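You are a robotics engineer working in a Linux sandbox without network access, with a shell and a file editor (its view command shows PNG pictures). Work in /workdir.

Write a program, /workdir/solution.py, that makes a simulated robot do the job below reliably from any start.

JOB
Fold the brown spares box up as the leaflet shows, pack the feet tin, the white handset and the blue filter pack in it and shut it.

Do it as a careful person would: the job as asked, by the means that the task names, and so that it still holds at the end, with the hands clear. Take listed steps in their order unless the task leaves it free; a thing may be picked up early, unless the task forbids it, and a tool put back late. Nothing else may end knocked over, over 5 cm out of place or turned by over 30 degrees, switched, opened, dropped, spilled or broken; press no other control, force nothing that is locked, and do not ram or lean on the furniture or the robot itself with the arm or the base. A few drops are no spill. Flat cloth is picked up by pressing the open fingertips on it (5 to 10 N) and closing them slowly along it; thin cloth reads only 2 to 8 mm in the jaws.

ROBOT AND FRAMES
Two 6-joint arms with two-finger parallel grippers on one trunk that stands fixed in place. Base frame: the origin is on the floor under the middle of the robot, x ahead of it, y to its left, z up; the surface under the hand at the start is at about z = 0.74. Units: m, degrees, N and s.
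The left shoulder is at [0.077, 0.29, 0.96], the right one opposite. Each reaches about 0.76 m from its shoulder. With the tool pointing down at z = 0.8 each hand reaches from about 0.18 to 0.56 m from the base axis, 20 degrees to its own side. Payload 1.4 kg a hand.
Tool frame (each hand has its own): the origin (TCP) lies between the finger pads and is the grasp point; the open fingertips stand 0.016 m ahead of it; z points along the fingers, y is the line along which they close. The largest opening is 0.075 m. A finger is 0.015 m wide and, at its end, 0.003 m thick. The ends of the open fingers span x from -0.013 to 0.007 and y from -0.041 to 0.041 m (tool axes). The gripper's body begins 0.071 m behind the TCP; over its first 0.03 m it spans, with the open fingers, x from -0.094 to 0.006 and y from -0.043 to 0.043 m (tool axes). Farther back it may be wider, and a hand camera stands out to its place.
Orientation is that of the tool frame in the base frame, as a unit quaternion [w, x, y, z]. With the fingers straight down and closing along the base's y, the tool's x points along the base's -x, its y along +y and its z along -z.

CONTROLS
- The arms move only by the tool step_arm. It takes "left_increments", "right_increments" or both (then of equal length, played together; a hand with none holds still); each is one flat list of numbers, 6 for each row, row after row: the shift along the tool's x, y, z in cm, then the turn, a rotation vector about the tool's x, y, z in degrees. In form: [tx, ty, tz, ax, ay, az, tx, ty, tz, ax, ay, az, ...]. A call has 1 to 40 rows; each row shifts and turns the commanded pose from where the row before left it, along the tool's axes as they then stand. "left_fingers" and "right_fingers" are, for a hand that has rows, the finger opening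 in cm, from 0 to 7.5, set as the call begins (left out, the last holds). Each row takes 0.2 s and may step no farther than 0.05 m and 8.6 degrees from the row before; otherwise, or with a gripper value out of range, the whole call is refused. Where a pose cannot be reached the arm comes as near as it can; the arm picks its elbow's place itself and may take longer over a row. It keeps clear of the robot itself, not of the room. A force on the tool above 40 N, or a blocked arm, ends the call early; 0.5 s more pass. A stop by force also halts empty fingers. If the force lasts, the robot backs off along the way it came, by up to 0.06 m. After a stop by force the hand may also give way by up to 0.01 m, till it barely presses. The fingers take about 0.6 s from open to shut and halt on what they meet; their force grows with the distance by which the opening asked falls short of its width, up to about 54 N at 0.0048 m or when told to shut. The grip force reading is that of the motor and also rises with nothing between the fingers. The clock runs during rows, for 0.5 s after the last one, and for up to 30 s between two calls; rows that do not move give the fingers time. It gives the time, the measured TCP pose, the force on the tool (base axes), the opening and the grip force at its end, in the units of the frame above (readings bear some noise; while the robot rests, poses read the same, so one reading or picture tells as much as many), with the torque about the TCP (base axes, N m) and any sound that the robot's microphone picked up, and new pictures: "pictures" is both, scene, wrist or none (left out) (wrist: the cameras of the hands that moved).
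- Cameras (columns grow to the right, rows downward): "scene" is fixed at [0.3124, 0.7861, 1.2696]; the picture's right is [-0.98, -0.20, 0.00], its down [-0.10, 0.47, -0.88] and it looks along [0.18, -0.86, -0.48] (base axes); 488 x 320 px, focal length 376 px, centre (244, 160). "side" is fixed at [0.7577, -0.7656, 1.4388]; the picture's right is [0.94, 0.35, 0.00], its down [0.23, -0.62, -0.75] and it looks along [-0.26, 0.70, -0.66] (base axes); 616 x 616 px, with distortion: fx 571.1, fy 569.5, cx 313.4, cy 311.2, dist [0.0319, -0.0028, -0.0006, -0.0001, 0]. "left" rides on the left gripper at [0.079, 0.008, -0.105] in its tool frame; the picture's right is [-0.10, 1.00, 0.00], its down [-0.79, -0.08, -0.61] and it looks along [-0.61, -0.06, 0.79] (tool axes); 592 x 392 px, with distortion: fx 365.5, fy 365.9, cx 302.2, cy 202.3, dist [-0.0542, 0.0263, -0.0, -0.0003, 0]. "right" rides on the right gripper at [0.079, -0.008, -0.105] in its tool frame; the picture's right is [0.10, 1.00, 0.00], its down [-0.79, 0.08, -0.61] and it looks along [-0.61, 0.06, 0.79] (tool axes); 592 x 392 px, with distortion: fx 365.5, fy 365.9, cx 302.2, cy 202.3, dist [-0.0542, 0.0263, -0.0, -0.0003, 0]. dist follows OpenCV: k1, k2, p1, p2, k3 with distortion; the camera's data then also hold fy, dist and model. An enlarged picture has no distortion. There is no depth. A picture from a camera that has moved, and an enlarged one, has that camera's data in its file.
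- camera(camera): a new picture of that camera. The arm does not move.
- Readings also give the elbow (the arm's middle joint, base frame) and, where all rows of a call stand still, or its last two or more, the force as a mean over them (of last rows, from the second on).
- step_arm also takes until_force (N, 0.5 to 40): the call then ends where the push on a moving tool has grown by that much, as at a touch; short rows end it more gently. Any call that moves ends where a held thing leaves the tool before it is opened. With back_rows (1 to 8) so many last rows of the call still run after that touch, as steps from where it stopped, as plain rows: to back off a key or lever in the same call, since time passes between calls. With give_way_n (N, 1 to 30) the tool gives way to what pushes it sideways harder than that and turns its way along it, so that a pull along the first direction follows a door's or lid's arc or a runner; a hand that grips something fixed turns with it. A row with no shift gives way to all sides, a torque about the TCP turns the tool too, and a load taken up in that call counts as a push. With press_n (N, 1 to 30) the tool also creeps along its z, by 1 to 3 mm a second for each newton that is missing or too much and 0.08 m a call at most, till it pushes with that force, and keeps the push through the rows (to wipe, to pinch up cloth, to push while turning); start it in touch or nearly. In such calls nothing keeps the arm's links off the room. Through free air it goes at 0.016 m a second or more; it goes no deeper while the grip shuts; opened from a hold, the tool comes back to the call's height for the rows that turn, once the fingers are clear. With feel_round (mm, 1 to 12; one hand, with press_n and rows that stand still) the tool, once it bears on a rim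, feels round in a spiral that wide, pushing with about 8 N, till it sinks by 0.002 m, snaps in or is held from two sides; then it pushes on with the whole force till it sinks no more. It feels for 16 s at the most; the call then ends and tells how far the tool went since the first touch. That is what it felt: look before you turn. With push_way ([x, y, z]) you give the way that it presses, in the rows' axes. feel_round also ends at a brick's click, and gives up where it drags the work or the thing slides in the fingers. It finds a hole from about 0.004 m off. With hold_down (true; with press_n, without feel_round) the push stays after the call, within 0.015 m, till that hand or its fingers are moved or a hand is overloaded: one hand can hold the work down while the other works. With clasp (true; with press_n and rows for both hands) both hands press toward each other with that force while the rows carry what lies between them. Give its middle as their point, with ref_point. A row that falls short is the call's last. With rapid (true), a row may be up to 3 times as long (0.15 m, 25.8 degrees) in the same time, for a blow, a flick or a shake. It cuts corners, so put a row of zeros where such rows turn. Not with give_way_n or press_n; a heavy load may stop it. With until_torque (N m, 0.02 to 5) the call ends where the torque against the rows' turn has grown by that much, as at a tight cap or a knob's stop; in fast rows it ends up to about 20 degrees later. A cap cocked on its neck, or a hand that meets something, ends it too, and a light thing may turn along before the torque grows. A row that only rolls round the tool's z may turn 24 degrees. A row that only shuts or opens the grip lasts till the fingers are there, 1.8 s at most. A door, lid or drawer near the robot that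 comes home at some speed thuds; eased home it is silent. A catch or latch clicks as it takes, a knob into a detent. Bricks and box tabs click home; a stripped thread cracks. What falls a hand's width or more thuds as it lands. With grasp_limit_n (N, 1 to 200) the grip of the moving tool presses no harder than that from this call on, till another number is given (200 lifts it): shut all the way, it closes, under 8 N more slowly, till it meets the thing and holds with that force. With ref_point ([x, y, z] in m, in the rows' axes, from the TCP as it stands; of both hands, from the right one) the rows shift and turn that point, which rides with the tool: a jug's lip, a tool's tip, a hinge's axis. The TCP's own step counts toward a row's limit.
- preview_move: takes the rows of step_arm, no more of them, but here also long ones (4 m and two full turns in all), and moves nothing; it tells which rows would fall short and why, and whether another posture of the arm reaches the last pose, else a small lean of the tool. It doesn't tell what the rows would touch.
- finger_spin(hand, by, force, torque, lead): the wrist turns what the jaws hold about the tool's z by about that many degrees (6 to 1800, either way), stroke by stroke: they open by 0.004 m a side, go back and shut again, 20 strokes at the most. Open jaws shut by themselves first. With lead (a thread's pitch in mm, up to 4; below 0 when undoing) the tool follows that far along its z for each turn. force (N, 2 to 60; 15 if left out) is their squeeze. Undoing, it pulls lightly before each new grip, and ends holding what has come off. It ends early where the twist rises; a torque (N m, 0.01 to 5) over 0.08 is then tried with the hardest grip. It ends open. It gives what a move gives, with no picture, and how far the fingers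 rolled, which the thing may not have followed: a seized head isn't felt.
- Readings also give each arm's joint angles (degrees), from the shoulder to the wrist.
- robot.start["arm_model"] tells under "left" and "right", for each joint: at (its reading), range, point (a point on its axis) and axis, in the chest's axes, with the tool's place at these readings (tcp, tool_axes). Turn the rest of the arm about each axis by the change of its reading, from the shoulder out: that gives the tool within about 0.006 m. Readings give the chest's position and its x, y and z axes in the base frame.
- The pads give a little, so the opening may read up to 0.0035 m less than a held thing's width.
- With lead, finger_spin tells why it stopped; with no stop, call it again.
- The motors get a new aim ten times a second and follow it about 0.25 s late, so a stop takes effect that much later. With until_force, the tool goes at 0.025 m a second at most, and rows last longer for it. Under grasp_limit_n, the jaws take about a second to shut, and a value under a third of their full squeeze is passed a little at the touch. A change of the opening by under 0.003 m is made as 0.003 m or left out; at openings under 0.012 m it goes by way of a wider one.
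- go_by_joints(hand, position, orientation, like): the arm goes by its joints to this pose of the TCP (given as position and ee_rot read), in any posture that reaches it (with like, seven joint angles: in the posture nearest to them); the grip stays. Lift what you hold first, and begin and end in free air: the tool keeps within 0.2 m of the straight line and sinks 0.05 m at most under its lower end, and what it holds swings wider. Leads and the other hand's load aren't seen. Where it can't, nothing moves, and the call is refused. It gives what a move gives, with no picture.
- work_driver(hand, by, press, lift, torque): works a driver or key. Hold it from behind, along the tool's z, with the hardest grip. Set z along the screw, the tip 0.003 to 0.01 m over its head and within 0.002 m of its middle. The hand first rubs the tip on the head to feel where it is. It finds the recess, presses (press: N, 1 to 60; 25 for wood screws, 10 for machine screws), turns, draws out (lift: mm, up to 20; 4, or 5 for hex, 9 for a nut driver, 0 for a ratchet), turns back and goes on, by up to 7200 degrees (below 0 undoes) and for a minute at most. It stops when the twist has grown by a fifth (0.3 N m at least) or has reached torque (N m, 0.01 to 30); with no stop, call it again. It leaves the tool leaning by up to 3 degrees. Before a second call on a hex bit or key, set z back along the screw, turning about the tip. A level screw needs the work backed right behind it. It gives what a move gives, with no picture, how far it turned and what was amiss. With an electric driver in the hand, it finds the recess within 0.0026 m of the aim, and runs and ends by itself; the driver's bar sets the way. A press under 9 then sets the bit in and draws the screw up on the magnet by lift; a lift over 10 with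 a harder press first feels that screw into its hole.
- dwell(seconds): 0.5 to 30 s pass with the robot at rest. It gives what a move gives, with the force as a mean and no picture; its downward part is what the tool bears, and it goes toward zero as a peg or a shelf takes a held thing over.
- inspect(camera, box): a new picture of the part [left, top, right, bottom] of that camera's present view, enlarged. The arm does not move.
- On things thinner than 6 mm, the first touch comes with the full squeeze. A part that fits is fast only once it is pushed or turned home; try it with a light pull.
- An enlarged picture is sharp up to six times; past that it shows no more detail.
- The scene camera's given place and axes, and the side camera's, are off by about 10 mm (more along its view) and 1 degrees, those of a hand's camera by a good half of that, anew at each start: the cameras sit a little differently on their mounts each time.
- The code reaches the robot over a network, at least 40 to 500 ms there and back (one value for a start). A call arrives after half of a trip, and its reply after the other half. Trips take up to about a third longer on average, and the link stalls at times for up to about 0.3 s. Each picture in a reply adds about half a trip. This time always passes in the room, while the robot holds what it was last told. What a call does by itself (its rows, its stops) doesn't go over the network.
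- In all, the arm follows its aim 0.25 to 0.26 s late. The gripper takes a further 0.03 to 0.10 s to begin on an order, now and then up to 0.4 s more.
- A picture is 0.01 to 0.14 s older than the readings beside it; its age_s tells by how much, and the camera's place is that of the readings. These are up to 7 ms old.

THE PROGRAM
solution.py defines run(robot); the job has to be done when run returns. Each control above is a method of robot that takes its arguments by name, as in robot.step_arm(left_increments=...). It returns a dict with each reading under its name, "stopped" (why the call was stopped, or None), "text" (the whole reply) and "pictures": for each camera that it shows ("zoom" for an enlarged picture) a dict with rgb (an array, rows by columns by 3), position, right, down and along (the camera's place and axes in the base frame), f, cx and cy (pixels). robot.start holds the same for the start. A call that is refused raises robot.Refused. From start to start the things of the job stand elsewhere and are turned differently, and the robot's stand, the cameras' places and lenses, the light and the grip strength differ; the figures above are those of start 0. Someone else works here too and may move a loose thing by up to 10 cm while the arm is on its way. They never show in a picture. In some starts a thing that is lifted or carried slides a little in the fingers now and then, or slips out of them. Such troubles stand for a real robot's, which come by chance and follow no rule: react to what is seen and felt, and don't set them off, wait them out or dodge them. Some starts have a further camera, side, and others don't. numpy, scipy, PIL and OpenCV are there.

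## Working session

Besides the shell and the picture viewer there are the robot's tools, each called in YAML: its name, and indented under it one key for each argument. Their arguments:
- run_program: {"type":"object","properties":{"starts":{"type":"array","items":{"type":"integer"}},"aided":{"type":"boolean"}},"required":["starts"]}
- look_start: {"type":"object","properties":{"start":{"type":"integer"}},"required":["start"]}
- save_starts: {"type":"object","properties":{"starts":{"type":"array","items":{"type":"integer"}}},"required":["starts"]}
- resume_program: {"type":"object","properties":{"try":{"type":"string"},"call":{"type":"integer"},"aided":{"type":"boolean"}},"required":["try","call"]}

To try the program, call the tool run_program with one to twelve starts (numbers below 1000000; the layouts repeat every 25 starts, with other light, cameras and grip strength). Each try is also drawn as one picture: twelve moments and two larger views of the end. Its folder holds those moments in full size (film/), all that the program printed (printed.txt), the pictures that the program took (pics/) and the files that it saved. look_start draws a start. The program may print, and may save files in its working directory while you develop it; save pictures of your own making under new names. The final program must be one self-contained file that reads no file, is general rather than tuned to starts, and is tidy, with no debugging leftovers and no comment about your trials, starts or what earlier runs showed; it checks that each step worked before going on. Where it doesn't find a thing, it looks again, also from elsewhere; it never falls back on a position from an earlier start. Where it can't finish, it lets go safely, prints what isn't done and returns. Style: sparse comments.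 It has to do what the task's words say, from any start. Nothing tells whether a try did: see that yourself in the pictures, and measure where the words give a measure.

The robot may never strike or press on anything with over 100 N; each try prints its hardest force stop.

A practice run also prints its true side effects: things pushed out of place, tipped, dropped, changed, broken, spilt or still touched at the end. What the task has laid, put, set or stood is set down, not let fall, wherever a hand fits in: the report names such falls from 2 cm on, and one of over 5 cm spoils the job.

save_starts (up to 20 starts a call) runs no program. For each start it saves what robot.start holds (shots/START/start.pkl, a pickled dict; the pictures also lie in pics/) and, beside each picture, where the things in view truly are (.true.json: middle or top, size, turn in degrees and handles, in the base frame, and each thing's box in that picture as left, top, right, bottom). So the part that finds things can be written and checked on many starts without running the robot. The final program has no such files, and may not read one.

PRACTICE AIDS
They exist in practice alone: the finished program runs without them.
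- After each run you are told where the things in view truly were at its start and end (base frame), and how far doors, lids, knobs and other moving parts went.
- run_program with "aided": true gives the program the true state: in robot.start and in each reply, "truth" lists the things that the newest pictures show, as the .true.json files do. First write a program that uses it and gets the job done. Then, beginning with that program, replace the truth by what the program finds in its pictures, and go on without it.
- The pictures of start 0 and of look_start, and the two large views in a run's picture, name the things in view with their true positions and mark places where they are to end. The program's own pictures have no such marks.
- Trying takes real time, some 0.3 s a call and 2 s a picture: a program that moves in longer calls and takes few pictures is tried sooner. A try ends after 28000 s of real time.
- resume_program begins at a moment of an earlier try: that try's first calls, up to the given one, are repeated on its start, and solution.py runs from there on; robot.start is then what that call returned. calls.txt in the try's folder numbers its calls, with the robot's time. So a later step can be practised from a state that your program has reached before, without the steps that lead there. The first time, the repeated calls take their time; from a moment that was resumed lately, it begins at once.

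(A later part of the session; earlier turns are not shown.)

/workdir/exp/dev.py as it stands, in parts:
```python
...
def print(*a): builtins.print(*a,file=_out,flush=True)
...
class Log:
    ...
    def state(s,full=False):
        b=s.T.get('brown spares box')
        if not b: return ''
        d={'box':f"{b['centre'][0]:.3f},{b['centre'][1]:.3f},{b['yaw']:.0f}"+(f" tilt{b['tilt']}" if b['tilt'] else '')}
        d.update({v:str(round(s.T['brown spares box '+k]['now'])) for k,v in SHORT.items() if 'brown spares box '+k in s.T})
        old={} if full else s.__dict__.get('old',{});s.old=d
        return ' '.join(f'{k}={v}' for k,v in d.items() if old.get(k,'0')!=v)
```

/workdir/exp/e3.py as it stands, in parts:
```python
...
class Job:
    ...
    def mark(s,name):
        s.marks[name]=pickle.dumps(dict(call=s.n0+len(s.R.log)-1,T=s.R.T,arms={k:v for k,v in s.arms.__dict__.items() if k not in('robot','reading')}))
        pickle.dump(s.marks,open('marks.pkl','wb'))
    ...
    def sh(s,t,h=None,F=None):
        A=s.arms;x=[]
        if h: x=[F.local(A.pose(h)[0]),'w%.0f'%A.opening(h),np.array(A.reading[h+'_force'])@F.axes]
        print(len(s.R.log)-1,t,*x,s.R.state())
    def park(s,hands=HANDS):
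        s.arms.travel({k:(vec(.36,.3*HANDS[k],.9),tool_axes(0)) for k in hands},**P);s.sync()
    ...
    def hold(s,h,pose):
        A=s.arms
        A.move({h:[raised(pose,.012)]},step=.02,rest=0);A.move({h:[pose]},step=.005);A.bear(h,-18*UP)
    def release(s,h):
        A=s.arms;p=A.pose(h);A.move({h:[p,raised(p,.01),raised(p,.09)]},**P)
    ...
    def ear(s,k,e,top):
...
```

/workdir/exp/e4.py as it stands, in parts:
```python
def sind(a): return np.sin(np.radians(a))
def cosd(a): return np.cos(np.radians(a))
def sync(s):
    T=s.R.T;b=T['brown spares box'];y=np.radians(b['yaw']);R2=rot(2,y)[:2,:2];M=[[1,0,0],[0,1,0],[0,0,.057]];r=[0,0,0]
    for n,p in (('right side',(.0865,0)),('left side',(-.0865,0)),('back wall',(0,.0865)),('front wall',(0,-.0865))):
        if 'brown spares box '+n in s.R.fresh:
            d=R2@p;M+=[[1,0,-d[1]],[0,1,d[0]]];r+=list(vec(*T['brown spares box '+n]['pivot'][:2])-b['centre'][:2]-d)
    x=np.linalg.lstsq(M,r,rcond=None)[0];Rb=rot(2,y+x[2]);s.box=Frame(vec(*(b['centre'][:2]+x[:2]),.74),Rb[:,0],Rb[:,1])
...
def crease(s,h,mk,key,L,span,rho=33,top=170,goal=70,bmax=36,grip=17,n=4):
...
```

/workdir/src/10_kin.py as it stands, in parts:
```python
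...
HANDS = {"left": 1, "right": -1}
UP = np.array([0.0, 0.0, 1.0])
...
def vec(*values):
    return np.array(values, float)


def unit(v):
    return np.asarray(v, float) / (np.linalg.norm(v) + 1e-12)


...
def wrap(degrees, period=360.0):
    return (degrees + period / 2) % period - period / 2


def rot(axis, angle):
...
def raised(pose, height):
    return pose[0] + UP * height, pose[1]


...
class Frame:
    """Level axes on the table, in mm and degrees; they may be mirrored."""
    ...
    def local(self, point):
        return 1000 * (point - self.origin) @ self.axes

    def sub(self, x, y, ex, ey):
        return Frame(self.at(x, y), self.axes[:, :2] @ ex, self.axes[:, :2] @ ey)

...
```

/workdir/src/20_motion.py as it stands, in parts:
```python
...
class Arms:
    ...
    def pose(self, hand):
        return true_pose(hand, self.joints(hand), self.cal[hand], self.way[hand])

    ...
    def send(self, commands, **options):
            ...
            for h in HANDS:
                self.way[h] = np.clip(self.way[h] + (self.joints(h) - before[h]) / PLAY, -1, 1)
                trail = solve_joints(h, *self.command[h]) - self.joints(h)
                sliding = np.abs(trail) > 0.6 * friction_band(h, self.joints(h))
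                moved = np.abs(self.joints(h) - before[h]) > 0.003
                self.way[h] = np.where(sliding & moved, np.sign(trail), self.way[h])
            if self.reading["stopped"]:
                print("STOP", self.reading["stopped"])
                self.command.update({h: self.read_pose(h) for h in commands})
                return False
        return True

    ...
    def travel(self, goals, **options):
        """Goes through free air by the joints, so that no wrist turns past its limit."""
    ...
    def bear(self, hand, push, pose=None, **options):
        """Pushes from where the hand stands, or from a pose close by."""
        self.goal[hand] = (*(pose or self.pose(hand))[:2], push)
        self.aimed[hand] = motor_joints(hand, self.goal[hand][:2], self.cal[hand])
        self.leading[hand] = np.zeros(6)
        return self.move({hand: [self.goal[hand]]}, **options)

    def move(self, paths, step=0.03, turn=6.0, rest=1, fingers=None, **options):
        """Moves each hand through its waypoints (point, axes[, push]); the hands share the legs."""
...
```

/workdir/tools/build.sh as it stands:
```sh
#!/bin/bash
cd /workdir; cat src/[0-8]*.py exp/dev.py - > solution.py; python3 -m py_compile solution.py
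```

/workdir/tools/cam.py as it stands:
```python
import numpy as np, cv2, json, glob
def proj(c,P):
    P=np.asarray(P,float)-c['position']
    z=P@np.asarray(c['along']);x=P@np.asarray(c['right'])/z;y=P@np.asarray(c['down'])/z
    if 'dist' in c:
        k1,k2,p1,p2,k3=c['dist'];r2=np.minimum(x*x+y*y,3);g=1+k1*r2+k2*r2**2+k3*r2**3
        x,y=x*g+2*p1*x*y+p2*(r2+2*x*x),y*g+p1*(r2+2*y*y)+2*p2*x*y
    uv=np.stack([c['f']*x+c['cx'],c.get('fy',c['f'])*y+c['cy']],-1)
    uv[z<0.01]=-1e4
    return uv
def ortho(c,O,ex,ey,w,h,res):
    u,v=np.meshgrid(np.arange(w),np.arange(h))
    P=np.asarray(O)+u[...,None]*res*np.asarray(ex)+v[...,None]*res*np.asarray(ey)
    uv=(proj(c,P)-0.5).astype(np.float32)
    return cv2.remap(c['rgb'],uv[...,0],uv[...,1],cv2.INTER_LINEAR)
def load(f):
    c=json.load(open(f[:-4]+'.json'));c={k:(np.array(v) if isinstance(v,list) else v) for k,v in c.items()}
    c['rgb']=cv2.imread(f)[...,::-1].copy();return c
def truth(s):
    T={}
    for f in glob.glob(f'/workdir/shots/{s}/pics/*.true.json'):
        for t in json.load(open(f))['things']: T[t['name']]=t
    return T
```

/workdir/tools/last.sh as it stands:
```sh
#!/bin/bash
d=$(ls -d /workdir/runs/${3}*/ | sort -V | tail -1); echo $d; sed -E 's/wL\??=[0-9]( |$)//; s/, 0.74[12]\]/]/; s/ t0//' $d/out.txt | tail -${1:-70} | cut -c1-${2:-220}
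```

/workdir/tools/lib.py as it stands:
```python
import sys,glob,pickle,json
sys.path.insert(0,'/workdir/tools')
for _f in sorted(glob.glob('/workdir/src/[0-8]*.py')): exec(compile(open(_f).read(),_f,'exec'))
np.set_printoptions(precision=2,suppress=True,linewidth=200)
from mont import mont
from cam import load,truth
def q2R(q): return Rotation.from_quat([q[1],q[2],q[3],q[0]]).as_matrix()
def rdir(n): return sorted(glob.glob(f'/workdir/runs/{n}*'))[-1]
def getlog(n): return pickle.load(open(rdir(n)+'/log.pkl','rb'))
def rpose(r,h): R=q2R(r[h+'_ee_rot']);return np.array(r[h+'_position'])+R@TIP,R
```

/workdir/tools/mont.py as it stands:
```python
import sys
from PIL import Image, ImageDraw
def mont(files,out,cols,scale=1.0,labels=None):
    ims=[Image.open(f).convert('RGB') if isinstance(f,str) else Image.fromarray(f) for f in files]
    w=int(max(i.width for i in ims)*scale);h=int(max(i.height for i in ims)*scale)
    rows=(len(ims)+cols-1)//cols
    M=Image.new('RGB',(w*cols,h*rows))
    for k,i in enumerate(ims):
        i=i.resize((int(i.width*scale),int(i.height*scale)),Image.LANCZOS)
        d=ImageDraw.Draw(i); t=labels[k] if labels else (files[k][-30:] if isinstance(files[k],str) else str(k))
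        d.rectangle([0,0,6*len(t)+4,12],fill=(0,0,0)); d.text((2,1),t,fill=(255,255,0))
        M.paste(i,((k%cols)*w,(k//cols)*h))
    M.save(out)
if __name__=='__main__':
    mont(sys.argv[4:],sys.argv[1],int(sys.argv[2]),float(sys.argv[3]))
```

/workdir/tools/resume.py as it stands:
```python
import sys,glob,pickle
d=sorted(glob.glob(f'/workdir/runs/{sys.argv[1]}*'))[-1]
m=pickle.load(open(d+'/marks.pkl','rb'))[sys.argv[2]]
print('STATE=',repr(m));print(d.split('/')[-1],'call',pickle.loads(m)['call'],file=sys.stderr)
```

```bash
cd /workdir && tools/last.sh 130 170
```

```text
/workdir/runs/026_start0/
6 dragged box=0.392,0.032,-175 
crease sR -10.371210088567338 2.682970540936042 90.0 25.595661369538686
18 shut [-19.7 -11.1   2.4] [ 13.2 -11.2   0.7] w66 [ 1.   1.2 17.2] box=0.391,0.032,-175 
20 roll 63 [-18.6 -10.9   2.9] [  8.6 -11.1  15.1] w60 [ 1.7  3.1 23.6] sR=39
26 free box=0.398,0.032,-175 sR=17 sL=1
34 shut [-22.  -11.    2.3] [ 10.5 -11.1   0.5] w65 [ 2.   0.7 19.9] 
36 roll 56 [-22.  -10.6   2.5] [ -0.4 -10.9  16.1] w51 [-0.3  1.8 23.2] sR=74
38 close 43 [-15.8 -11.2   3. ] [  3.1 -11.3  15.6] w45 [ 1.9  1.3 20.4] box=0.402,0.032,-175 sR=67
40 close 37 [-10.1 -12.3   3. ] [  5.9 -12.4  13.9] w39 [-2.9  6.7 21.9] box=0.407,0.033,-176 sR=59
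42 close 31 [ -8.8 -13.4   2.5] [  7.1 -13.5  13.3] w39 [-2.7  6.3 21.9] 
48 free box=0.407,0.032,-176 sR=36
56 shut [-21.9 -11.5   2.3] [  9.  -11.5   1.4] w62 [ 1.1 -0.5 19.4] box=0.403,0.033,-176 sR=37
58 roll 55 [-21.4 -11.5   2.1] [  2.1 -11.7   8.3] w49 [ 2.8  2.  24.8] sR=72
60 roll 49 [-21.5 -11.1   2.2] [ -1.7 -11.3  10.8] w43 [ 0.9  1.7 24.9] sR=87
62 roll 43 [-22.2 -11.2   2.1] [ -6.5 -11.5  11.9] w37 [ 0.5  2.1 23.9] sR=101
64 close 29 [-21.7 -11.3   2.7] [ -9.9 -11.5  10. ] w28 [-1.   3.  18.9] sR=112
66 close 20 [-21.2 -11.4   2.6] [-12.  -11.5   8.3] w22 [-1.1  2.3 20. ] sR=121
68 close 16 [-16.6 -12.    2.6] [ -9.9 -12.    7. ] w16 [-0.5  2.1 20.3] sR=124
74 free box=0.417,0.033,-177 sR=67
82 shut [-30.  -13.4   2.1] [  0.8 -13.5   1.2] w62 [ 2.4  0.8 20.1] box=0.413,0.033,-177
84 roll 42 [-28.  -13.7   1.7] [-10.4 -13.9   6.7] w36 [ 1.   0.9 24.9] box=0.411,0.033,-177 sR=100
86 roll 40 [-28.  -13.3   2.1] [-12.8 -13.4   8.7] w33 [-0.5  2.3 23.8] sR=111
88 roll 37 [-28.7 -13.5   1.7] [-16.1 -13.7   9.6] w30 [-0.8  1.9 23.6] sR=121
90 close 26 [-28.5 -13.5   2. ] [-17.1 -13.7   9.2] w27 [-0.6  2.5 20.8] sR=126
96 free box=0.434,0.032,-179 sR=71
crease sL -40.73248460895329 8.65952685474426 -90.0 25.051177810257652
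108 shut [-24.2 -41.4  -1.4] [  8.7 -41.5  -3.1] w66 [ 3.5  0.7 20.8] 
110 roll 63 [-25.5 -42.5  -2.5] [  1.2 -42.7   9.9] w59 [-1.  -2.4 26.1] sL=42
116 free box=0.432,0.031,-179 sL=20
124 shut [-26.8 -40.8  -0.3] [  7.1 -40.6  -1.4] w68 [ 1.7 -0.4 18.7] box=0.433,0.032,-179 sL=21
126 roll 56 [-30.  -42.   -3.3] [ -9.  -41.8  10.7] w50 [-3.5 -2.4 26.5] sL=80
128 close 42 [-19.9 -43.   -5.4] [ -2.7 -43.1   7.3] w43 [-0.2 -0.7 22.9] box=0.428,0.031,-178 sL=68
130 close 35 [-15.2 -43.2  -6.9] [  0.4 -43.4   4.8] w39 [-5.5 -2.4 26. ] box=0.426,0.031,-178 sL=62
132 close 31 [-13.9 -42.7  -6.5] [  1.7 -42.8   5.2] w39 [-9.6 -5.6 28.7] 
STOP stopped in row 2 (left hand): the held thing left the tool; the commanded pose is now the measured one
138 free box=0.431,0.029,-179 sL=37
146 shut [-33.7 -45.9  -1.1] [ -2.3 -45.9  -2.7] w63 [ 3.4  1.3 21.9] box=0.430,0.029,-179 sL=42
148 roll 55 [-36.5 -46.7  -1.8] [-13.2 -47.    4.6] w48 [ 0.  -1.8 25.4] sL=81
150 roll 48 [-37.5 -47.2  -3. ] [-18.5 -47.3   5.5] w42 [-2.  -1.9 27.2] sL=96
152 roll 40 [-37.8 -46.9  -3.1] [-23.  -46.9   6.6] w35 [-4.1 -2.8 26.3] sL=110
154 close 27 [-38.8 -47.8  -7.1] [-26.9 -47.8   0.8] w29 [-3.1 -2.9 25.7] sL=119
156 close 21 [-38.  -47.5  -7.2] [-29.5 -47.5  -1.4] w20 [-5.6 -2.7 27.2] sL=132
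STOP stopped in row 2 (left hand): the held thing left the tool; the commanded pose is now the measured one
158 close 17 [-22.4 -42.9   7.1] [-16.3 -43.   12. ] w16 [ 0.8 -0.8  3.5] box=0.429,0.028,-179 sL=125 feL=-1 beL=-1
164 free box=0.417,0.024,-178 sL=72
crease wR -11.468558236844338 -13.760770959466782 90.0 20.66728424709046
178 shut [-30.8 -14.1   5.1] [  2.4 -14.4   4. ] w66 [ 4.4  3.5 26.4] box=0.416,0.025,-178
180 roll 61 [-30.6 -14.6   4.2] [ -6.2 -14.5  15.8] w54 [ 1.3 -0.6 24.5] wR=6
186 free box=0.417,0.026,-177
194 shut [-30.4 -14.2   5.1] [  2.7 -14.5   4. ] w66 [ 5.2  4.1 24. ] box=0.416,0.026,-177
196 roll 60 [-28.1 -14.9   4.3] [ -3.5 -14.8  16.5] w55 [ 0.8  1.  25. ] wR=59
202 free box=0.418,0.027,-177 wR=29
210 shut [-34.6 -14.2   4.6] [ -1.6 -14.5   3.6] w66 [ 7.1  4.9 25.8] box=0.417,0.027,-177 wR=30
212 roll 57 [-33.7 -14.5   4.7] [ -8.9 -14.4  12.7] w52 [ 1.8  1.5 26.2] wR=76 
214 roll 49 [-34.  -14.5   4.2] [-15.  -14.4  13.3] w42 [ 1.1  1.4 25.6] wR=98
216 roll 35 [-33.6 -14.4   3.2] [-21.7 -14.4  11.4] w29 [-0.5  0.1 23.6] wR=122
218 close 21 [-33.3 -14.4   3.2] [-23.8 -14.4   9.8] w23 [ 0.5  0.8 21.8] wR=134
220 close 15 [-31.8 -14.4   3. ] [-25.8 -14.4   7.2] w15 [ 0.6  0.1 22.1] wR=152
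222 close 7 [-30.1 -14.4   3.1] [-26.3 -14.4   5.7] w9 [-1.5  0.1 20.3] wR=161
STOP stopped in row 1 (right hand): the held thing left the tool; the commanded pose is now the measured one
228 free box=0.418,0.027,-177 wR=88
crease wL 0.0 0.0 90.0 37.27582052841872
240 shut [-33.8   0.9   0.5] [-0.1  0.9 -1.1] w68 [ 4.5 -0.7 21.3] 
242 roll 62 [-33.    2.2   0.8] [-7.5  2.2 13.2] w57 [-3.   0.3 26.7] wL=55
248 free box=0.416,0.027,-177 wL=27
256 shut [-30.3   1.6   0.9] [ 1.2  1.7 -0.1] w63 [ 3.1 -0.5 20.9] box=0.418,0.027,-177
258 roll 56 [-28.    2.8   1.3] [-3.8  2.9  8.8] w51 [-1.7  1.2 26.1] wL=64
260 roll 50 [-27.4   3.3   1.1] [-7.6  3.3 10.7] w44 [-2.9  1.7 26.9] wL=80
262 roll 41 [-25.6   3.7   0.4] [-11.2   3.7  10.5] w35 [-3.1  1.2 21.6] wL=99
264 close 27 [-26.    3.   -3.3] [-14.   3.   5.] w29 [-6.8  0.9 26.7] wL=107
266 close 21 [-25.4   3.2  -3.9] [-16.    3.2   2.5] w23 [-7.7  0.7 28.3] wL=115
268 close 15 [-22.8   3.3  -3.6] [-17.1   3.3   0.4] w14 [-7.9  0.6 27.1] wL=129
STOP stopped in row 2 (right hand): the held thing left the tool; the commanded pose is now the measured one
270 close 6 [-0.8  1.4  4.4] [1.7 1.4 6.5] w6 [1.7 1.  2.2] wL=124
276 free box=0.421,0.026,-174 wL=66
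284 shut [-46.5   3.8   0.8] [-15.1   3.9  -0. ] w63 [ 1.6 -0.3 20.5] box=0.422,0.026,-174
286 roll 46 [-46.2   5.1   1. ] [-26.7   5.4   6.9] w41 [-2.2  1.2 26.1] wL=120
288 roll 44 [-47.5   5.3   0.3] [-30.4   5.6   8.4] w38 [-2.9  0.1 26.5] wL=126
290 roll 41 [-45.9   6.9   0.7] [-31.8   7.2  10.3] w34 [-3.2  0.5 24.4] box=0.421,0.026,-174 wL=123 fl=1
292 close 26 [-47.5   7.4  -3.7] [-37.    7.5   3.4] w25 [-3.2 -1.3 23.5] wL=143
294 close 17 [-47.    7.6  -3.8] [-39.2   7.6   1.7] w19 [-5.1 -0.9 23.6] wL=155
296 close 11 [-46.    8.1  -4.1] [-41.    8.2  -0.6] w12 [-4.5  0.  24.2] box=0.421,0.026,-175 wL=166
298 close 9 [-45.    9.6  -4.1] [-40.6   9.6  -0.9] w11 [-4.7 -1.1 24.3] box=0.422,0.026,-176 fl=2
304 free box=0.417,0.029,-180 wL=93 fl=1
crease fl 0.0 0.0 90.0 43.90531943524503
316 shut [-22.9  -9.8   2.9] [ 9.1 -9.9  1.7] w64 [ 0.9  3.7 19.5] box=0.417,0.027,-180
318 roll 59 [-22.4 -10.5   3.6] [  3.1 -10.5  15. ] w56 [ 0.4  2.5 25.6] fl=47
324 free fl=22
332 shut [-26.5 -10.5   2.6] [  5.7 -10.6   1.3] w64 [ 0.3  2.9 20.2] box=0.417,0.024,-180
334 roll 58 [-24.6 -10.5   3.8] [  1.4 -10.7  11.1] w54 [ 1.6 -0.3 26.4] fl=58
336 roll 53 [-23.1 -11.2   3.3] [ -1.4 -11.3  13.1] w48 [ 1.6 -0.2 25.7] fl=74
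338 roll 47 [-23.2 -11.7   3.1] [ -6.4 -11.7  14. ] w40 [ 2.1  0.9 25.1] fl=92
340 close 32 [-22.7 -12.    3.1] [ -8.7 -12.1  12. ] w33 [-1.   3.6 21.7] fl=103
342 close 25 [-22.5 -11.7   3.1] [-11.2 -11.8  10.1] w26 [ 0.6  2.2 22.9] fl=113
344 close 18 [-22.3 -11.8   3. ] [-13.7 -11.9   8.4] w20 [ 0.   2.2 22.1] fl=124
346 close 12 [-21.1 -12.3   3.1] [-15.9 -12.4   6.4] w12 [-0.8  2.1 21.6] fl=149
348 close 6 [-19.2 -12.4   3.4] [-14.8 -12.3   6.3] w10 [-2.1  1.3 22.9] 
STOP stopped in row 2 (right hand): the held thing left the tool; the commanded pose is now the measured one
354 free box=0.416,0.039,-180 fl=82
362 shut [-39.1  -4.9   2.7] [-10.1  -5.    1.4] w58 [ 3.2  2.  19.6] box=0.416,0.037,-180
364 roll 51 [-39.2  -5.5   3.1] [-17.9  -5.5   8.6] w44 [ 3.1 -1.9 25.4] box=0.416,0.036,-180 fl=101
366 roll 48 [-40.   -5.9   2.9] [-20.1  -5.9  11.5] w44 [ 1.1  0.9 24.8] fl=107
368 roll 45 [-40.6  -6.5   2.7] [-23.8  -6.5  13.2] w40 [ 0.7  0.2 25.7] fl=117
370 close 32 [-40.8  -6.4   2.6] [-27.   -6.5  11.1] w32 [ 2.7 -0.5 22.4] fl=131
372 close 24 [-40.7  -6.5   2.4] [-29.7  -6.6   9.1] w26 [ 1.9 -0.1 22.9] fl=145
374 close 18 [-40.5  -6.5   2.6] [-32.6  -6.6   7.5] w19 [ 1.1  1.1 20.7] fl=158
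376 close 11 [-40.1  -7.    2.5] [-35.3  -7.1   5.4] w11 [ 0.9  1.5 21.1] fl=168
382 free box=0.415,0.038,-180 fl=97
```

```bash
cd /workdir
cat >> exp/e4.py <<'EOF'
def shift(s,to,yaw1):
    A=s.arms;B=s.box;yaw=np.arctan2(*B.axes[1::-1,0]);d=np.radians(wrap(yaw1-np.degrees(yaw)))
    def at(t,z,N=0):
        Rb=rot(2,yaw+d*t);F=Frame(B.origin+(vec(*to,.74)-B.origin)*t,Rb[:,0],Rb[:,1])
        return {'left':F.pose(10,-20,z,0,push=(0,0,-N)) if 0 else F.pose(10,-20,z,180,push=(0,0,-N)),'right':F.pose(10,215,z,180,push=(0,0,-N))}
    go=lambda L,**k:A.move({h:[x[h] for x in L] for h in HANDS},**k)
    A.travel(at(0,80),fingers={h:40 for h in HANDS});go([at(0,12)]);go([at(0,1),at(0,1,7)],step=.004)
    go([at(t,2,7) for t in (.33,.66,1)]+[at(1,2),at(1,80)],step=.008,**P);s.sync();s.sh('dragged')
def zoom(s,p,r=70,cam='side'):
    c=s.R.start['pictures'].get(cam) or s.R.camera(camera=cam)['pictures'][cam];d=p-c['position'];u,v=c['cx']+c['f']*(d@c['right'])/(d@c['along']),c['cy']+c['f']*(d@c['down'])/(d@c['along'])
    s.R.inspect(camera=cam,box=[int(u-r),int(v-r),int(u+r),int(v+r)])
def flatten(s,h,o,F,N=30):
    A=s.arms;H=s.box.pose(0,62,2,180,0,-28)
    A.travel({o:raised(H,.09),h:F.pose(35,-35,80,90,0,10)},fingers={h:0,o:0},grasp_limit_n=200);s.hold(o,H)
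    A.move({h:[F.pose(35,-35,32,90,0,10)]+[F.pose(36*cosd(a)+4*sind(a),-35,2+36*sind(a)-4*cosd(a),90,0,10,push=(-3*sind(a),0,3*cosd(a))) for a in (80,100,120,135)]},step=.006,**P);s.sh('fl',h,F)
    for n in (10,20,30,36):
        A.bear(h,F.axes@(-.2*n,0,-n),rest=2,**P);s.sh('press',h,F)
    A.bear(h,0*UP);s.release(h);s.release(o);s.sh('free');s.sync()
EOF
cat > exp/b3.py <<'EOF'
def body(J):
    shift(J,(.37,.05),-185);J.mark('near')
    for k in (1,-1): flatten(J,'left','right',J.box.sub(k*86.5,0,(k,0),(0,1)))
    J.mark('flat')
    for e in (-1,1):
        for k in (1,-1): J.ear(k,e,150)
    J.park();J.mark('ears');zoom(J,J.box.at(0,60),130);print(J.R.state(1))
EOF
(python3 tools/resume.py 026 wings; cat exp/e3.py exp/e4.py exp/b3.py) | tools/build.sh; tail -3 runs/026_start0/calls.txt
```

```text
384 367.8 s step_arm
385 368.2 s preview_move
386 370.1 s step_arm026_start0 call 386
```

resume_program:
  try: "026_start0"
  call: 386
  aided: true

```text
start 0: the program ran to its end; ended at 540 s after 132 calls; force stops 1, the hardest at 41 N; side effects: ft tee was pushed out of place; picture: runs/027_start0/film.png
truly, at the start (base frame, m): brown spares box middle [0.451, -0.047, 0.742], turned -158.0 degrees; feet tin middle [0.399, 0.304, 0.752], turned -49.0 degrees; brown spares box inside top [0.451, -0.048, 0.744], turned -158.0 degrees; white handset middle [0.643, 0.059, 0.748], turned 117.0 degrees; blue filter pack middle [0.663, -0.431, 0.75], turned -158.0 degrees; brown spares box right back ear middle [0.39, -0.188, 0.742], turned to -0.0 degrees (shut 90.0, open 0.0); brown spares box inner wall middle [0.391, 0.102, 0.742], turned to -0.0 degrees (shut 90.0, open 0.0); brown spares box right side middle [0.349, -0.088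, 0.742], turned to 0.1 degrees (shut 90.0, open 0.0); brown spares box wall top middle [0.4, 0.079, 0.742], turned to -0.0 degrees (shut 90.0, open 0.0); brown spares box right front ear middle [0.308, 0.016, 0.742], turned to 0.0 degrees (shut 90.0, open 0.0); brown spares box front wall middle [0.41, 0.055, 0.742], turned to -0.0 degrees (shut 90.0, open 0.0); brown spares box right lid wing middle [0.44, -0.285, 0.742], turned to 0.0 degrees (shut 90.0, open 0.0); brown spares box back wall middle [0.492, -0.148, 0.742], turned to 0.0 degrees (shut 90.0, open 0.0); brown spares box left front ear middle [0.51, 0.098, 0.743], turned to -0.0 degrees (shut 90.0, open 0.0); brown spares box lid middle [0.531, -0.245, 0.742], turned to -0.0 degrees (shut 90.0, open 0.0); brown spares box left back ear middle [0.592, -0.107, 0.743], turned to -0.0 degrees (shut 90.0, open 0.0)
truly, at the end (base frame, m): brown spares box middle [0.419, -0.033, 0.742], turned 168.0 degrees; feet tin middle [0.399, 0.304, 0.752], turned -49.0 degrees; brown spares box inside top [0.419, -0.034, 0.743], turned 168.0 degrees; white handset middle [0.643, 0.059, 0.748], turned 117.0 degrees; blue filter pack middle [0.663, -0.431, 0.75], turned -158.0 degrees; brown spares box lid flap middle [0.358, -0.319, 0.76], turned to 96.8 degrees (shut 90.0, open 0.0); brown spares box left lid wing middle [0.454, -0.261, 0.759], turned to 93.1 degrees (shut 90.0, open 0.0); brown spares box lid middle [0.375, -0.241, 0.741], turned to 0.0 degrees (shut 90.0, open 0.0); brown spares box right lid wing middle [0.294, -0.227, 0.759], turned to 88.2 degrees (shut 90.0, open 0.0); brown spares box back wall middle [0.397, -0.14, 0.741], turned to -0.0 degrees (shut 90.0, open 0.0); brown spares box left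 back ear middle [0.494, -0.16, 0.76], turned to -1.5 degrees (shut 90.0, open 0.0); brown spares box right front ear middle [0.349, 0.096, 0.762], turned to -0.7 degrees (shut 90.0, open 0.0); brown spares box right back ear middle [0.304, -0.119, 0.762], turned to -0.0 degrees (shut 90.0, open 0.0); brown spares box inner wall middle [0.453, 0.124, 0.742], turned to 0.0 degrees (shut 90.0, open 0.0); folded orange t-shirt middle [0.433, -0.508, 0.771], turned -89.0 degrees; folded orange t-shirt middle [0.431, -0.505, 0.75], turned -91.0 degrees
truly, parts that move: brown spares box right back ear turns from 90 (shut) to 0 (open) degrees: -0 at the start, -0 to -0 on the way, -0 at the end; brown spares box inner wall turns from 90 (shut) to 0 (open) degrees: -0 at the start, -0 to -0 on the way, 0 at the end; brown spares box right side turns from 90 (shut) to 0 (open) degrees: 0.1 at the start, 0.1 to 125.6 on the way, 68.4 at the end; brown spares box wall top turns from 90 (shut) to 0 (open) degrees: -0 at the start, -0 to 0.7 on the way, 0.7 at the end; brown spares box right front ear turns from 90 (shut) to 0 (open) degrees: 0 at the start, -0.8 to 1.7 on the way, -0.7 at the end; brown spares box front wall turns from 90 (shut) to 0 (open) degrees: -0 at the start, -0 to 1.1 on the way, 0 at the end; brown spares box right lid wing turns from 90 (shut) to 0 (open) degrees: 0 at the start, 0 to 161.3 on the way, 88.2 at the end; brown spares box back wall turns from 90 (shut) to 0 (open) degrees: 0 at the start, -0.2 to 0.2 on the way, -0 at the end
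```

```bash
cd /workdir && tools/last.sh 130 170
```

```text
/workdir/runs/027_start0/
8 dragged box=0.403,0.038,177 sR=71 sL=72 feL=-1 beL=-1 wR=88 wL=93 fl=97
18 fl [ -2.7 -28.2  23.3] w0 [ 4.5 -1.4  2.8] box=0.403,0.039,177 sR=105
20 press [ 12.1 -32.2   9.9] w0 [ 0.9 -1.   1.8] sR=101
22 press [ 18.  -34.7   1.2] w0 [ 0.8 -2.  13.7] 
24 press [ 17.1 -36.2   0.1] w0 [ 1.2 -1.4 27.6] sR=102
26 press [ 18.  -38.6  -3.3] w0 [ 1.4  0.7 32.2] 
32 free sR=72
42 fl [ -3.1 -36.9  10.6] w0 [10.4  0.6  0.2] box=0.403,0.039,178 sL=107
44 press [ -1.  -35.7  -1.3] w0 [ 1.3 -1.4 10.4] sL=109
46 press [ -5.1 -37.3  -6.8] w0 [ 2.4 -3.1 26.2] 
48 press [ -8.2 -37.5 -11.5] w0 [ 4.6 -2.9 35.3] 
STOP stopped in row 3 (left hand): the force on the tool passed its limit at 41 N (the readings are from after the stop); the commanded pose is now the measured one
50 press [  4.6 -36.6  -1.7] w10 [1.8 0.  1.5] box=0.402,0.039,178 sL=111
56 free box=0.394,0.040,-179 sL=73
ear [ 60.5   3.  -18.2   4.3  50.  190.5  -3.3 -11.6] 25.52497725640687
68 60 [25.1 26.8 23.5] w0 [-1.9  0.7  1.4] box=0.428,0.001,174 sR=71 sL=72 feR=2
70 150 [ 10.1 -30.9  18.2] w0 [ 2.1 -0.8 -0.8] box=0.436,-0.041,173 sR=69 feR=0 beL=0
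72 free box=0.437,-0.038,170 sR=68 feR=-1
ear [-183.8  -16.9  -19.7   11.6   50.   128.5    5.6  -12.3] 28.700294267826635
86 60 [49.1 22.7  7. ] w0 [-4.5 -0.5 -1.5] box=0.422,-0.033,168 sL=57 beL=1 wt=1
88 150 [ 35.1 -34.1  14.5] w0 [4.2 1.8 0.3] 
90 free box=0.421,-0.032,168
ear [ 51.3  -8.1 -16.3  -3.8  50.  176.7  -1.1  27.9] 32.08527832073671
104 60 [45.7 -7.4 68.8] w0 [-2.1 -0.1 -0.1] box=0.420,-0.033,168
106 150 [ 33.9 -55.5  76.2] w0 [ 1.7 -1.2 -1.1] 
108 free 
ear [-180.    0.  -15.    0.   45.  180.    0.   10.] 44.41654521652449
122 60 [16.2 -3.  64.9] w0 [-3.8 -0.8 -0.8] beL=-2
124 150 [  5.8 -56.5  81. ] w0 [ 3.5  2.1 -0.3] 
126 free 
box=0.419,-0.033,168 sR=68 sL=57 feR=-1 feL=-1 beL=-2 wt=1 wR=88 wL=93 fl=97
```

```bash
cd /workdir && sed -i 's/self.command.update({h: self.read_pose(h) for h in commands})/self.command = {h: self.read_pose(h) for h in HANDS}/' src/20_motion.py && cat > /tmp/a.py <<'EOF'
exec(open('/workdir/tools/lib.py').read())
L=getlog('026')
# flex: z of the inner tip vs force
for i,(n,k,r) in enumerate(L[:8]):
    if n=='step_arm': print(i,[ (np.round(rpose(r,h)[0]*1000,1),r[h+'_force']) for h in HANDS])
print(L[158][2]['text'][:1500])
EOF
python3 /tmp/a.py
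```

```text
2 [(array([389.4, -41.3, 753.4]), [-0.7, -0.6, 0.2]), (array([ 484.7, -273. ,  753.4]), [-0.5, 0.1, 0.8])]
4 [(array([390.6, -41.8, 743.8]), [2.8, 0.6, 13.5]), (array([ 486.5, -273.1,  744.6]), [3.1, 0.9, 11.4])]
6 [(array([325.6,  80.3, 788.7]), [-0.2, -0.1, -1.9]), (array([ 291.6, -169.7,  790.4]), [0.6, 0.0, -1.4])]
t: 159.3
left_position: [0.4861, 0.0728, 0.7643]
left_ee_rot: [0.169, -0.637, 0.691, -0.298]
left_force: [0.8, 0.8, 3.5]
left_ft_torque: [0.08, 0.01, -0.06]
left_gripper_width: 0.0157
left_finger_force: 0.9
left_joint angles: [24.6, 40.4, 0.0, 123.8, -24.1, 94.4, 108.3]
left_elbow: [0.2341, 0.2198, 1.1611]
right_position: [0.3633, -0.3026, 0.9233]
right_ee_rot: [-0.034, -0.019, 0.999, 0.012]
right_force: [-0.2, 0.5, 0.4]
right_ft_torque: [0.04, 0.04, 0.02]
right_gripper_width: 0.04
right_finger_force: 0.0
right_joint angles: [-0.8, 21.1, 0.0, 93.2, 69.5, 88.7, -3.0]
right_elbow: [0.1749, -0.3009, 1.206]
left joints allow a turn about the tool's z of: [230.0, 0.0]
chest position: [0.0001, 0.0002, 0.9601]
chest axes: [[1.0, 0.0001, 0.0001], [-0.0001, 1.0, 0.0], [-0.0001, 0.0, 1.0]]
stopped in row 2 (left hand): the held thing left the tool; the commanded pose is now the measured one
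```

```bash
cd /workdir && python3 - <<'EOF'
s=open('exp/e4.py').read()
a=s.index("def shift");b=s.index("def zoom")
s=s[:a]+'''def shift(s,to,yaw1,N=7):
    A=s.arms;B=s.box;yaw=np.arctan2(*B.axes[1::-1,0]);d=np.radians(wrap(yaw1-np.degrees(yaw)));spots={'left':(10,-20),'right':(10,215)}
    def fr(t):
        Rb=rot(2,yaw+d*t);return Frame(B.origin+(vec(*to,.74)-B.origin)*t,Rb[:,0],Rb[:,1])
    def at(t,z,N=0,mu=0): return {h:(*fr(t).pose(*p,z,180)[:2],N*(mu*unit(fr(t+.1).at(*p)-fr(t).at(*p))-UP)) for h,p in spots.items()}
    go=lambda L,**k:A.move({h:[x[h] for x in L] for h in HANDS},**k)
    def rep(t):
        s.sync();print(t,[(s.box.local(A.pose(h)[0]),vec(*A.reading[h+'_force'])) for h in HANDS],s.R.state())
    A.travel(at(0,80),fingers={h:40 for h in HANDS});go([at(0,12)]);go([at(0,3),at(0,3,N)],step=.004,**P);rep(0)
    for t in (.33,.66,1): go([at(t,3,N,.7)],step=.008,**P);rep(t)
    go([at(1,3),at(1,80)],step=.008,**P);s.sync();s.sh('dragged')
'''+s[b:]
open('exp/e4.py','w').write(s)
EOF
cat > exp/b3.py <<'EOF'
def body(J):
    shift(J,(.37,.05),-185);J.mark('near')
    for e in (-1,1):
        for k in (1,-1): J.ear(k,e,150)
    J.park();J.mark('ears');zoom(J,J.box.at(0,60),130);print(J.R.state(1))
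    crease(J,'left',lambda:J.box.sub(0,-138.3,(0,-1),(-1,0)),'iw',45,(-10,0,10,3),top=170,goal=70,bmax=36)
    J.park();J.mark('prewall');zoom(J,J.box.at(0,-60),90);print(J.R.state(1))
EOF
(python3 tools/resume.py 026 wings; cat exp/e3.py exp/e4.py exp/b3.py) | tools/build.sh
```

```text
026_start0 call 386
```

resume_program:
  try: "026_start0"
  call: 386
  aided: true

```text
start 0: the program ran to its end; ended at 460 s after 68 calls; force stops 0; side effects: ft tee was pushed out of place; picture: runs/028_start0/film.png
truly, at the start (base frame, m): brown spares box middle [0.451, -0.047, 0.742], turned -158.0 degrees; feet tin middle [0.399, 0.304, 0.752], turned -49.0 degrees; brown spares box inside top [0.451, -0.048, 0.744], turned -158.0 degrees; white handset middle [0.643, 0.059, 0.748], turned 117.0 degrees; blue filter pack middle [0.663, -0.431, 0.75], turned -158.0 degrees; brown spares box right back ear middle [0.39, -0.188, 0.742], turned to -0.0 degrees (shut 90.0, open 0.0); brown spares box inner wall middle [0.391, 0.102, 0.742], turned to -0.0 degrees (shut 90.0, open 0.0); brown spares box right side middle [0.349, -0.088, 0.742], turned to 0.1 degrees (shut 90.0, open 0.0); brown spares box wall top middle [0.4, 0.079, 0.742], turned to -0.0 degrees (shut 90.0, open 0.0); brown spares box right front ear middle [0.308, 0.016, 0.742], turned to 0.0 degrees (shut 90.0, open 0.0); brown spares box front wall middle [0.41, 0.055, 0.742], turned to -0.0 degrees (shut 90.0, open 0.0); brown spares box right lid wing middle [0.44, -0.285, 0.742], turned to 0.0 degrees (shut 90.0, open 0.0); brown spares box back wall middle [0.492, -0.148, 0.742], turned to 0.0 degrees (shut 90.0, open 0.0); brown spares box left front ear middle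 [0.51, 0.098, 0.743], turned to -0.0 degrees (shut 90.0, open 0.0); brown spares box lid middle [0.531, -0.245, 0.742], turned to -0.0 degrees (shut 90.0, open 0.0); brown spares box left back ear middle [0.592, -0.107, 0.743], turned to -0.0 degrees (shut 90.0, open 0.0)
truly, at the end (base frame, m): brown spares box middle [0.384, 0.035, 0.742], turned 176.0 degrees; feet tin middle [0.399, 0.304, 0.752], turned -49.0 degrees; brown spares box inside top [0.384, 0.033, 0.743], turned 176.0 degrees; white handset middle [0.643, 0.059, 0.748], turned 117.0 degrees; blue filter pack middle [0.663, -0.431, 0.75], turned -158.0 degrees; brown spares box right back ear middle [0.306, -0.049, 0.772], turned to 76.8 degrees (shut 90.0, open 0.0); brown spares box right front ear middle [0.32, 0.122, 0.773], turned to 90.8 degrees (shut 90.0, open 0.0); brown spares box back wall middle [0.377, -0.074, 0.742], turned to -0.0 degrees (shut 90.0, open 0.0); brown spares box right side middle [0.289, 0.041, 0.762], turned to 66.9 degrees (shut 90.0, open 0.0); brown spares box front wall middle [0.391, 0.144, 0.742], turned to -0.0 degrees (shut 90.0, open 0.0); brown spares box wall top middle [0.392, 0.17, 0.742], turned to 0.1 degrees (shut 90.0, open 0.0); brown spares box right lid wing middle [0.287, -0.175, 0.759], turned to 88.2 degrees (shut 90.0, open 0.0); brown spares box inner wall middle [0.394, 0.195, 0.742], turned to 0.0 degrees (shut 90.0, open 0.0); brown spares box lid middle [0.37, -0.178, 0.742], turned to 0.0 degrees (shut 90.0, open 0.0); brown spares box left side middle [0.49, 0.028, 0.752], turned to 26.3 degrees (shut 90.0, open 0.0); brown spares box left front ear middle [0.498, 0.14, 0.751], turned to -1.2 degrees (shut 90.0, open 0.0)
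truly, parts that move: brown spares box right back ear turns from 90 (shut) to 0 (open) degrees: -0 at the start, -0 to 144.9 on the way, 76.8 at the end; brown spares box inner wall turns from 90 (shut) to 0 (open) degrees: -0 at the start, -0 to -0 on the way, 0 at the end; brown spares box right side turns from 90 (shut) to 0 (open) degrees: 0.1 at the start, 0.1 to 79.6 on the way, 66.9 at the end; brown spares box wall top turns from 90 (shut) to 0 (open) degrees: -0 at the start, -0 to 0.1 on the way, 0.1 at the end; brown spares box right front ear turns from 90 (shut) to 0 (open) degrees: 0 at the start, 0 to 171.4 on the way, 90.8 at the end; brown spares box front wall turns from 90 (shut) to 0 (open) degrees: -0 at the start, -0 to -0 on the way, -0 at the end; brown spares box right lid wing turns from 90 (shut) to 0 (open) degrees: 0 at the start, 0 to 88.2 on the way, 88.2 at the end; brown spares box back wall turns from 90 (shut) to 0 (open) degrees: 0 at the start, 0 to 0.1 on the way, -0 at the end
```

```bash
cd /workdir && tools/last.sh 130 170 | sed 's/array//g'
```

```text
/workdir/runs/028_start0/
0 [(([ 33.6, -24.8,   3.5]), ([ 4.5,  2.3, 19.7])), (([ 12.4, 214.1,   2.7]), ([-0.5, -1.3,  9.4]))] box=0.415,0.038,-180 sR=71 sL=72 feL=-1 beL=-1 wR
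0.33 [(([ 36.2, -26.5,   2.7]), ([ 7.2,  1.3, 12.9])), (([ 17.5, 212.6,   3.8]), ([ 4.8, -3. ,  7.1]))] box=0.412,0.038,179
0.66 [(([ 36.6, -26.9,   2.5]), ([ 5.6,  0.7, 11.7])), (([ 23.6, 208.4,   3.7]), ([ 7. , -2.4,  8.1]))] box=0.401,0.038,177
1 [(([ 37.5, -26.5,   2.5]), ([ 5.3, -0.2, 11.1])), (([ 27.1, 205.7,   4. ]), ([ 6.1, -2.4,  7.8]))] box=0.387,0.040,175
14 dragged 
ear [ 61.9   1.2 -17.9 -16.3  48.9 189.7  -0.7 -14.6] 28.200896300811422
26 60 [19.5 24.2 17.1] w0 [-2.6  1.5  0.1] sR=80 feR=60
28 150 [  6.2 -38.   13.9] w0 [ 2.5 -0.8 -0.9] sR=68 feR=171
30 free feR=92
ear [-180.    0.  -15.    0.   45.  180.    0.  -10.] 31.3776899108357
44 60 [51.7 25.4  4.3] w0 [-3.5  0.2  0.6] box=0.386,0.040,176 sL=26 beL=0
46 150 [ 39.6 -34.3   4.6] w0 [3.2 2.  1.7] 
48 free 
ear [ 54.2  -4.8 -23.    8.9  47.3 202.7  -1.2  25.2] 26.345030282245624
62 60 [28.7 21.2 24. ] w0 [-2.7  1.5  0.9] box=0.387,0.035,176 sR=71 beR=68
64 150 [ 20.5 -27.6  18.8] w0 [ 3.7  0.1 -0.6] sR=67 beR=145
66 free beR=77
ear [-180.    0.  -15.    0.   45.  180.    0.   10.] 35.948705704218234
04, turn=8, **options)
           ~~~~~~~~~^^^^^^^^^^^^^^^^^^^^^^^^^^^^^^^^^^^^^
  File "solution.py", line 305, in move
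    commands[h].append(self.lead(h, between(last[h], to[h], t), push))
                       ~~~~~~~~~^^^^^^^^^^^^^^^^^^^^^^^^^^^^^^^^^^^^^
  File "solution.py", line 264, in lead
    raise Failed(f"a pose of the {hand} hand is out of reach {pose[0]} {np.degrees(q)}")
<run_path>.Failed: a pose of the right hand is out of reach [ 0.5 -0.1  0.8] [16.4 86.3 -3.7 97.1 15.8 18.4]
```

```bash
cd /workdir && cat > /tmp/a.py <<'EOF'
exec(open('/workdir/tools/lib.py').read())
L=getlog('028')
print(L[1][2])
import re
seen=set()
for d in sorted(glob.glob('/workdir/runs/*/log.pkl')):
    for n,k,r in pickle.load(open(d,'rb')):
        if n=='preview_move':
            t=re.sub(r'[-\d.]+','#',r['text'])
            if t not in seen: seen.add(t);print(d[14:24],r['text'][:600])
EOF
python3 /tmp/a.py
```

```text
{'stopped': None, 'text': 'every row is in reach', 'every row is in reach': '', 'truth': [{'name': 'brown spares box', 'centre': [0.415, 0.038, 0.742], 'size': [0.173, 0.173, 0.003], 'yaw': -180.0, 'tilt': 0, 'foot_top_z': [0.74, 0.743]}, {'name': 'feet tin', 'centre': [0.399, 0.304, 0.752], 'size': [0.055, 0.055, 0.024], 'yaw': -49.0, 'tilt': 0, 'foot_top_z': [0.74, 0.764]}, {'name': 'brown spares box inside', 'top': [0.415, 0.037, 0.743], 'size': [0.146, 0.136], 'yaw': -180.0}, {'name': 'white handset', 'centre': [0.643, 0.059, 0.748], 'size': [0.038, 0.115, 0.017], 'yaw': 117.0, 'tilt': 0, 'foot_top_z': [0.74, 0.757]}, {'name': 'blue filter pack', 'centre': [0.663, -0.431, 0.75], 'size': [0.045, 0.07, 0.02], 'yaw': -158.0, 'tilt': 0, 'foot_top_z': [0.74, 0.76]}, {'name': 'brown spares box lid flap', 'centre': [0.416, -0.254, 0.76], 'handles': [[0.416, -0.253, 0.77]], 'moves': 'turns', 'axis': [-1.0, 0.0, 0.0], 'pivot': [0.416, -0.256, 0.742], 'now': 97.0, 'shut_open': [90.0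, 0.0]}, {'name': 'brown spares box right lid wing', 'centre': [0.333, -0.178, 0.759], 'handles': [[0.333, -0.188, 0.77]], 'moves': 'turns', 'axis': [0.0, 1.0, 0.0], 'pivot': [0.334, -0.175, 0.741], 'now': 88.2, 'shut_open': [90.0, 0.0]}, {'name': 'brown spares box inner wall', 'centre': [0.415, 0.199, 0.742], 'handles': [[0.415, 0.213, 0.742]], 'moves': 'turns', 'axis': [1.0, 0.0, 0.0], 'pivot': [0.415, 0.177, 0.741], 'now': 0.0, 'shut_open': [90.0, 0.0]}, {'name': 'brown spares box right front ear', 'centre': [0.321, 0.15, 0.763], 'handles': [[0.322, 0.172, 0.759]], 'moves': 'turns', 'axis': [0.33, 0.0, -0.94], 'pivot': [0.321, 0.121, 0.763], 'now': 0.0, 'shut_open': [90.0, 0.0]}, {'name': 'brown spares box lid', 'centre': [0.416, -0.175, 0.741], 'moves': 'turns', 'axis': [-1.0, 0.0, 0.0], 'pivot': [0.416, -0.093, 0.741], 'now': 0.0, 'shut_open': [90.0, 0.0]}, {'name': 'brown spares box wall top', 'centre': [0.415, 0.173, 0.741], 'moves': 'turns', 'axis': [1.0, 0.0, 0.0], 'pivot': [0.415, 0.17, 0.741], 'now': 0.0, 'shut_open': [90.0, 0.0]}, {'name': 'brown spares box front wall', 'centre': [0.415, 0.148, 0.742], 'moves': 'turns', 'axis': [1.0, 0.0, 0.0], 'pivot': [0.415, 0.125, 0.742], 'now': 0.0, 'shut_open': [90.0, 0.0]}, {'name': 'brown spares box left lid wing', 'centre': [0.497, -0.178, 0.759], 'handles': [[0.496, -0.188, 0.77]], 'moves': 'turns', 'axis': [0.0, -1.0, 0.0], 'pivot': [0.498, -0.175, 0.741], 'now': 93.1, 'shut_open': [90.0, 0.0]}, {'name': 'brown spares box left front ear', 'centre': [0.509, 0.15, 0.763], 'handles': [[0.507, 0.173, 0.754]], 'moves': 'turns', 'axis': [0.31, 0.0, 0.95], 'pivot': [0.509, 0.122, 0.764], 'now': -1.2, 'shut_open': [90.0, 0.0]}, {'name': 'folded orange t-shirt', 'centre': [0.433, -0.508, 0.771], 'size': [0.189, 0.229, 0.021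], 'yaw': -89.0, 'tilt': 0, 'foot_top_z': [0.761, 0.782]}, {'name': 'folded orange t-shirt', 'centre': [0.431, -0.505, 0.75], 'size': [0.189, 0.229, 0.021], 'yaw': -91.0, 'tilt': 0, 'foot_top_z': [0.738, 0.762]}]}
004_start1 left hand would fall short: row 1 (row 1: joint 4 at its end (1 is at the shoulder); short by 0.417 m and 0.0 degrees; no clear posture reaches the last pose from here)
004_start1 every row is in reach
011_start0 right hand would fall short: row 2 (row 2: the arm would meet the other arm; short by 0.021 m and 1.0 degrees; no clear posture reaches the last pose from here; it does with the tool turned by [6.0, -14.0, 0.0] degrees about the base axes)
013_start0 left hand would fall short: row 6 (row 6: the arm would meet the robot's body; short by 0.025 m and 2.0 degrees; another posture of the arm reaches the last pose)
014_start0 left hand would fall short: row 8, 9, 10, 11, 12, 13, 14 (row 8: the arm would meet the other arm; short by 0.005 m and 2.0 degrees; no clear posture reaches the last pose from here; it does with the tool turned by [-13.0, 7.0, 0.0] degrees about the base axes)
```

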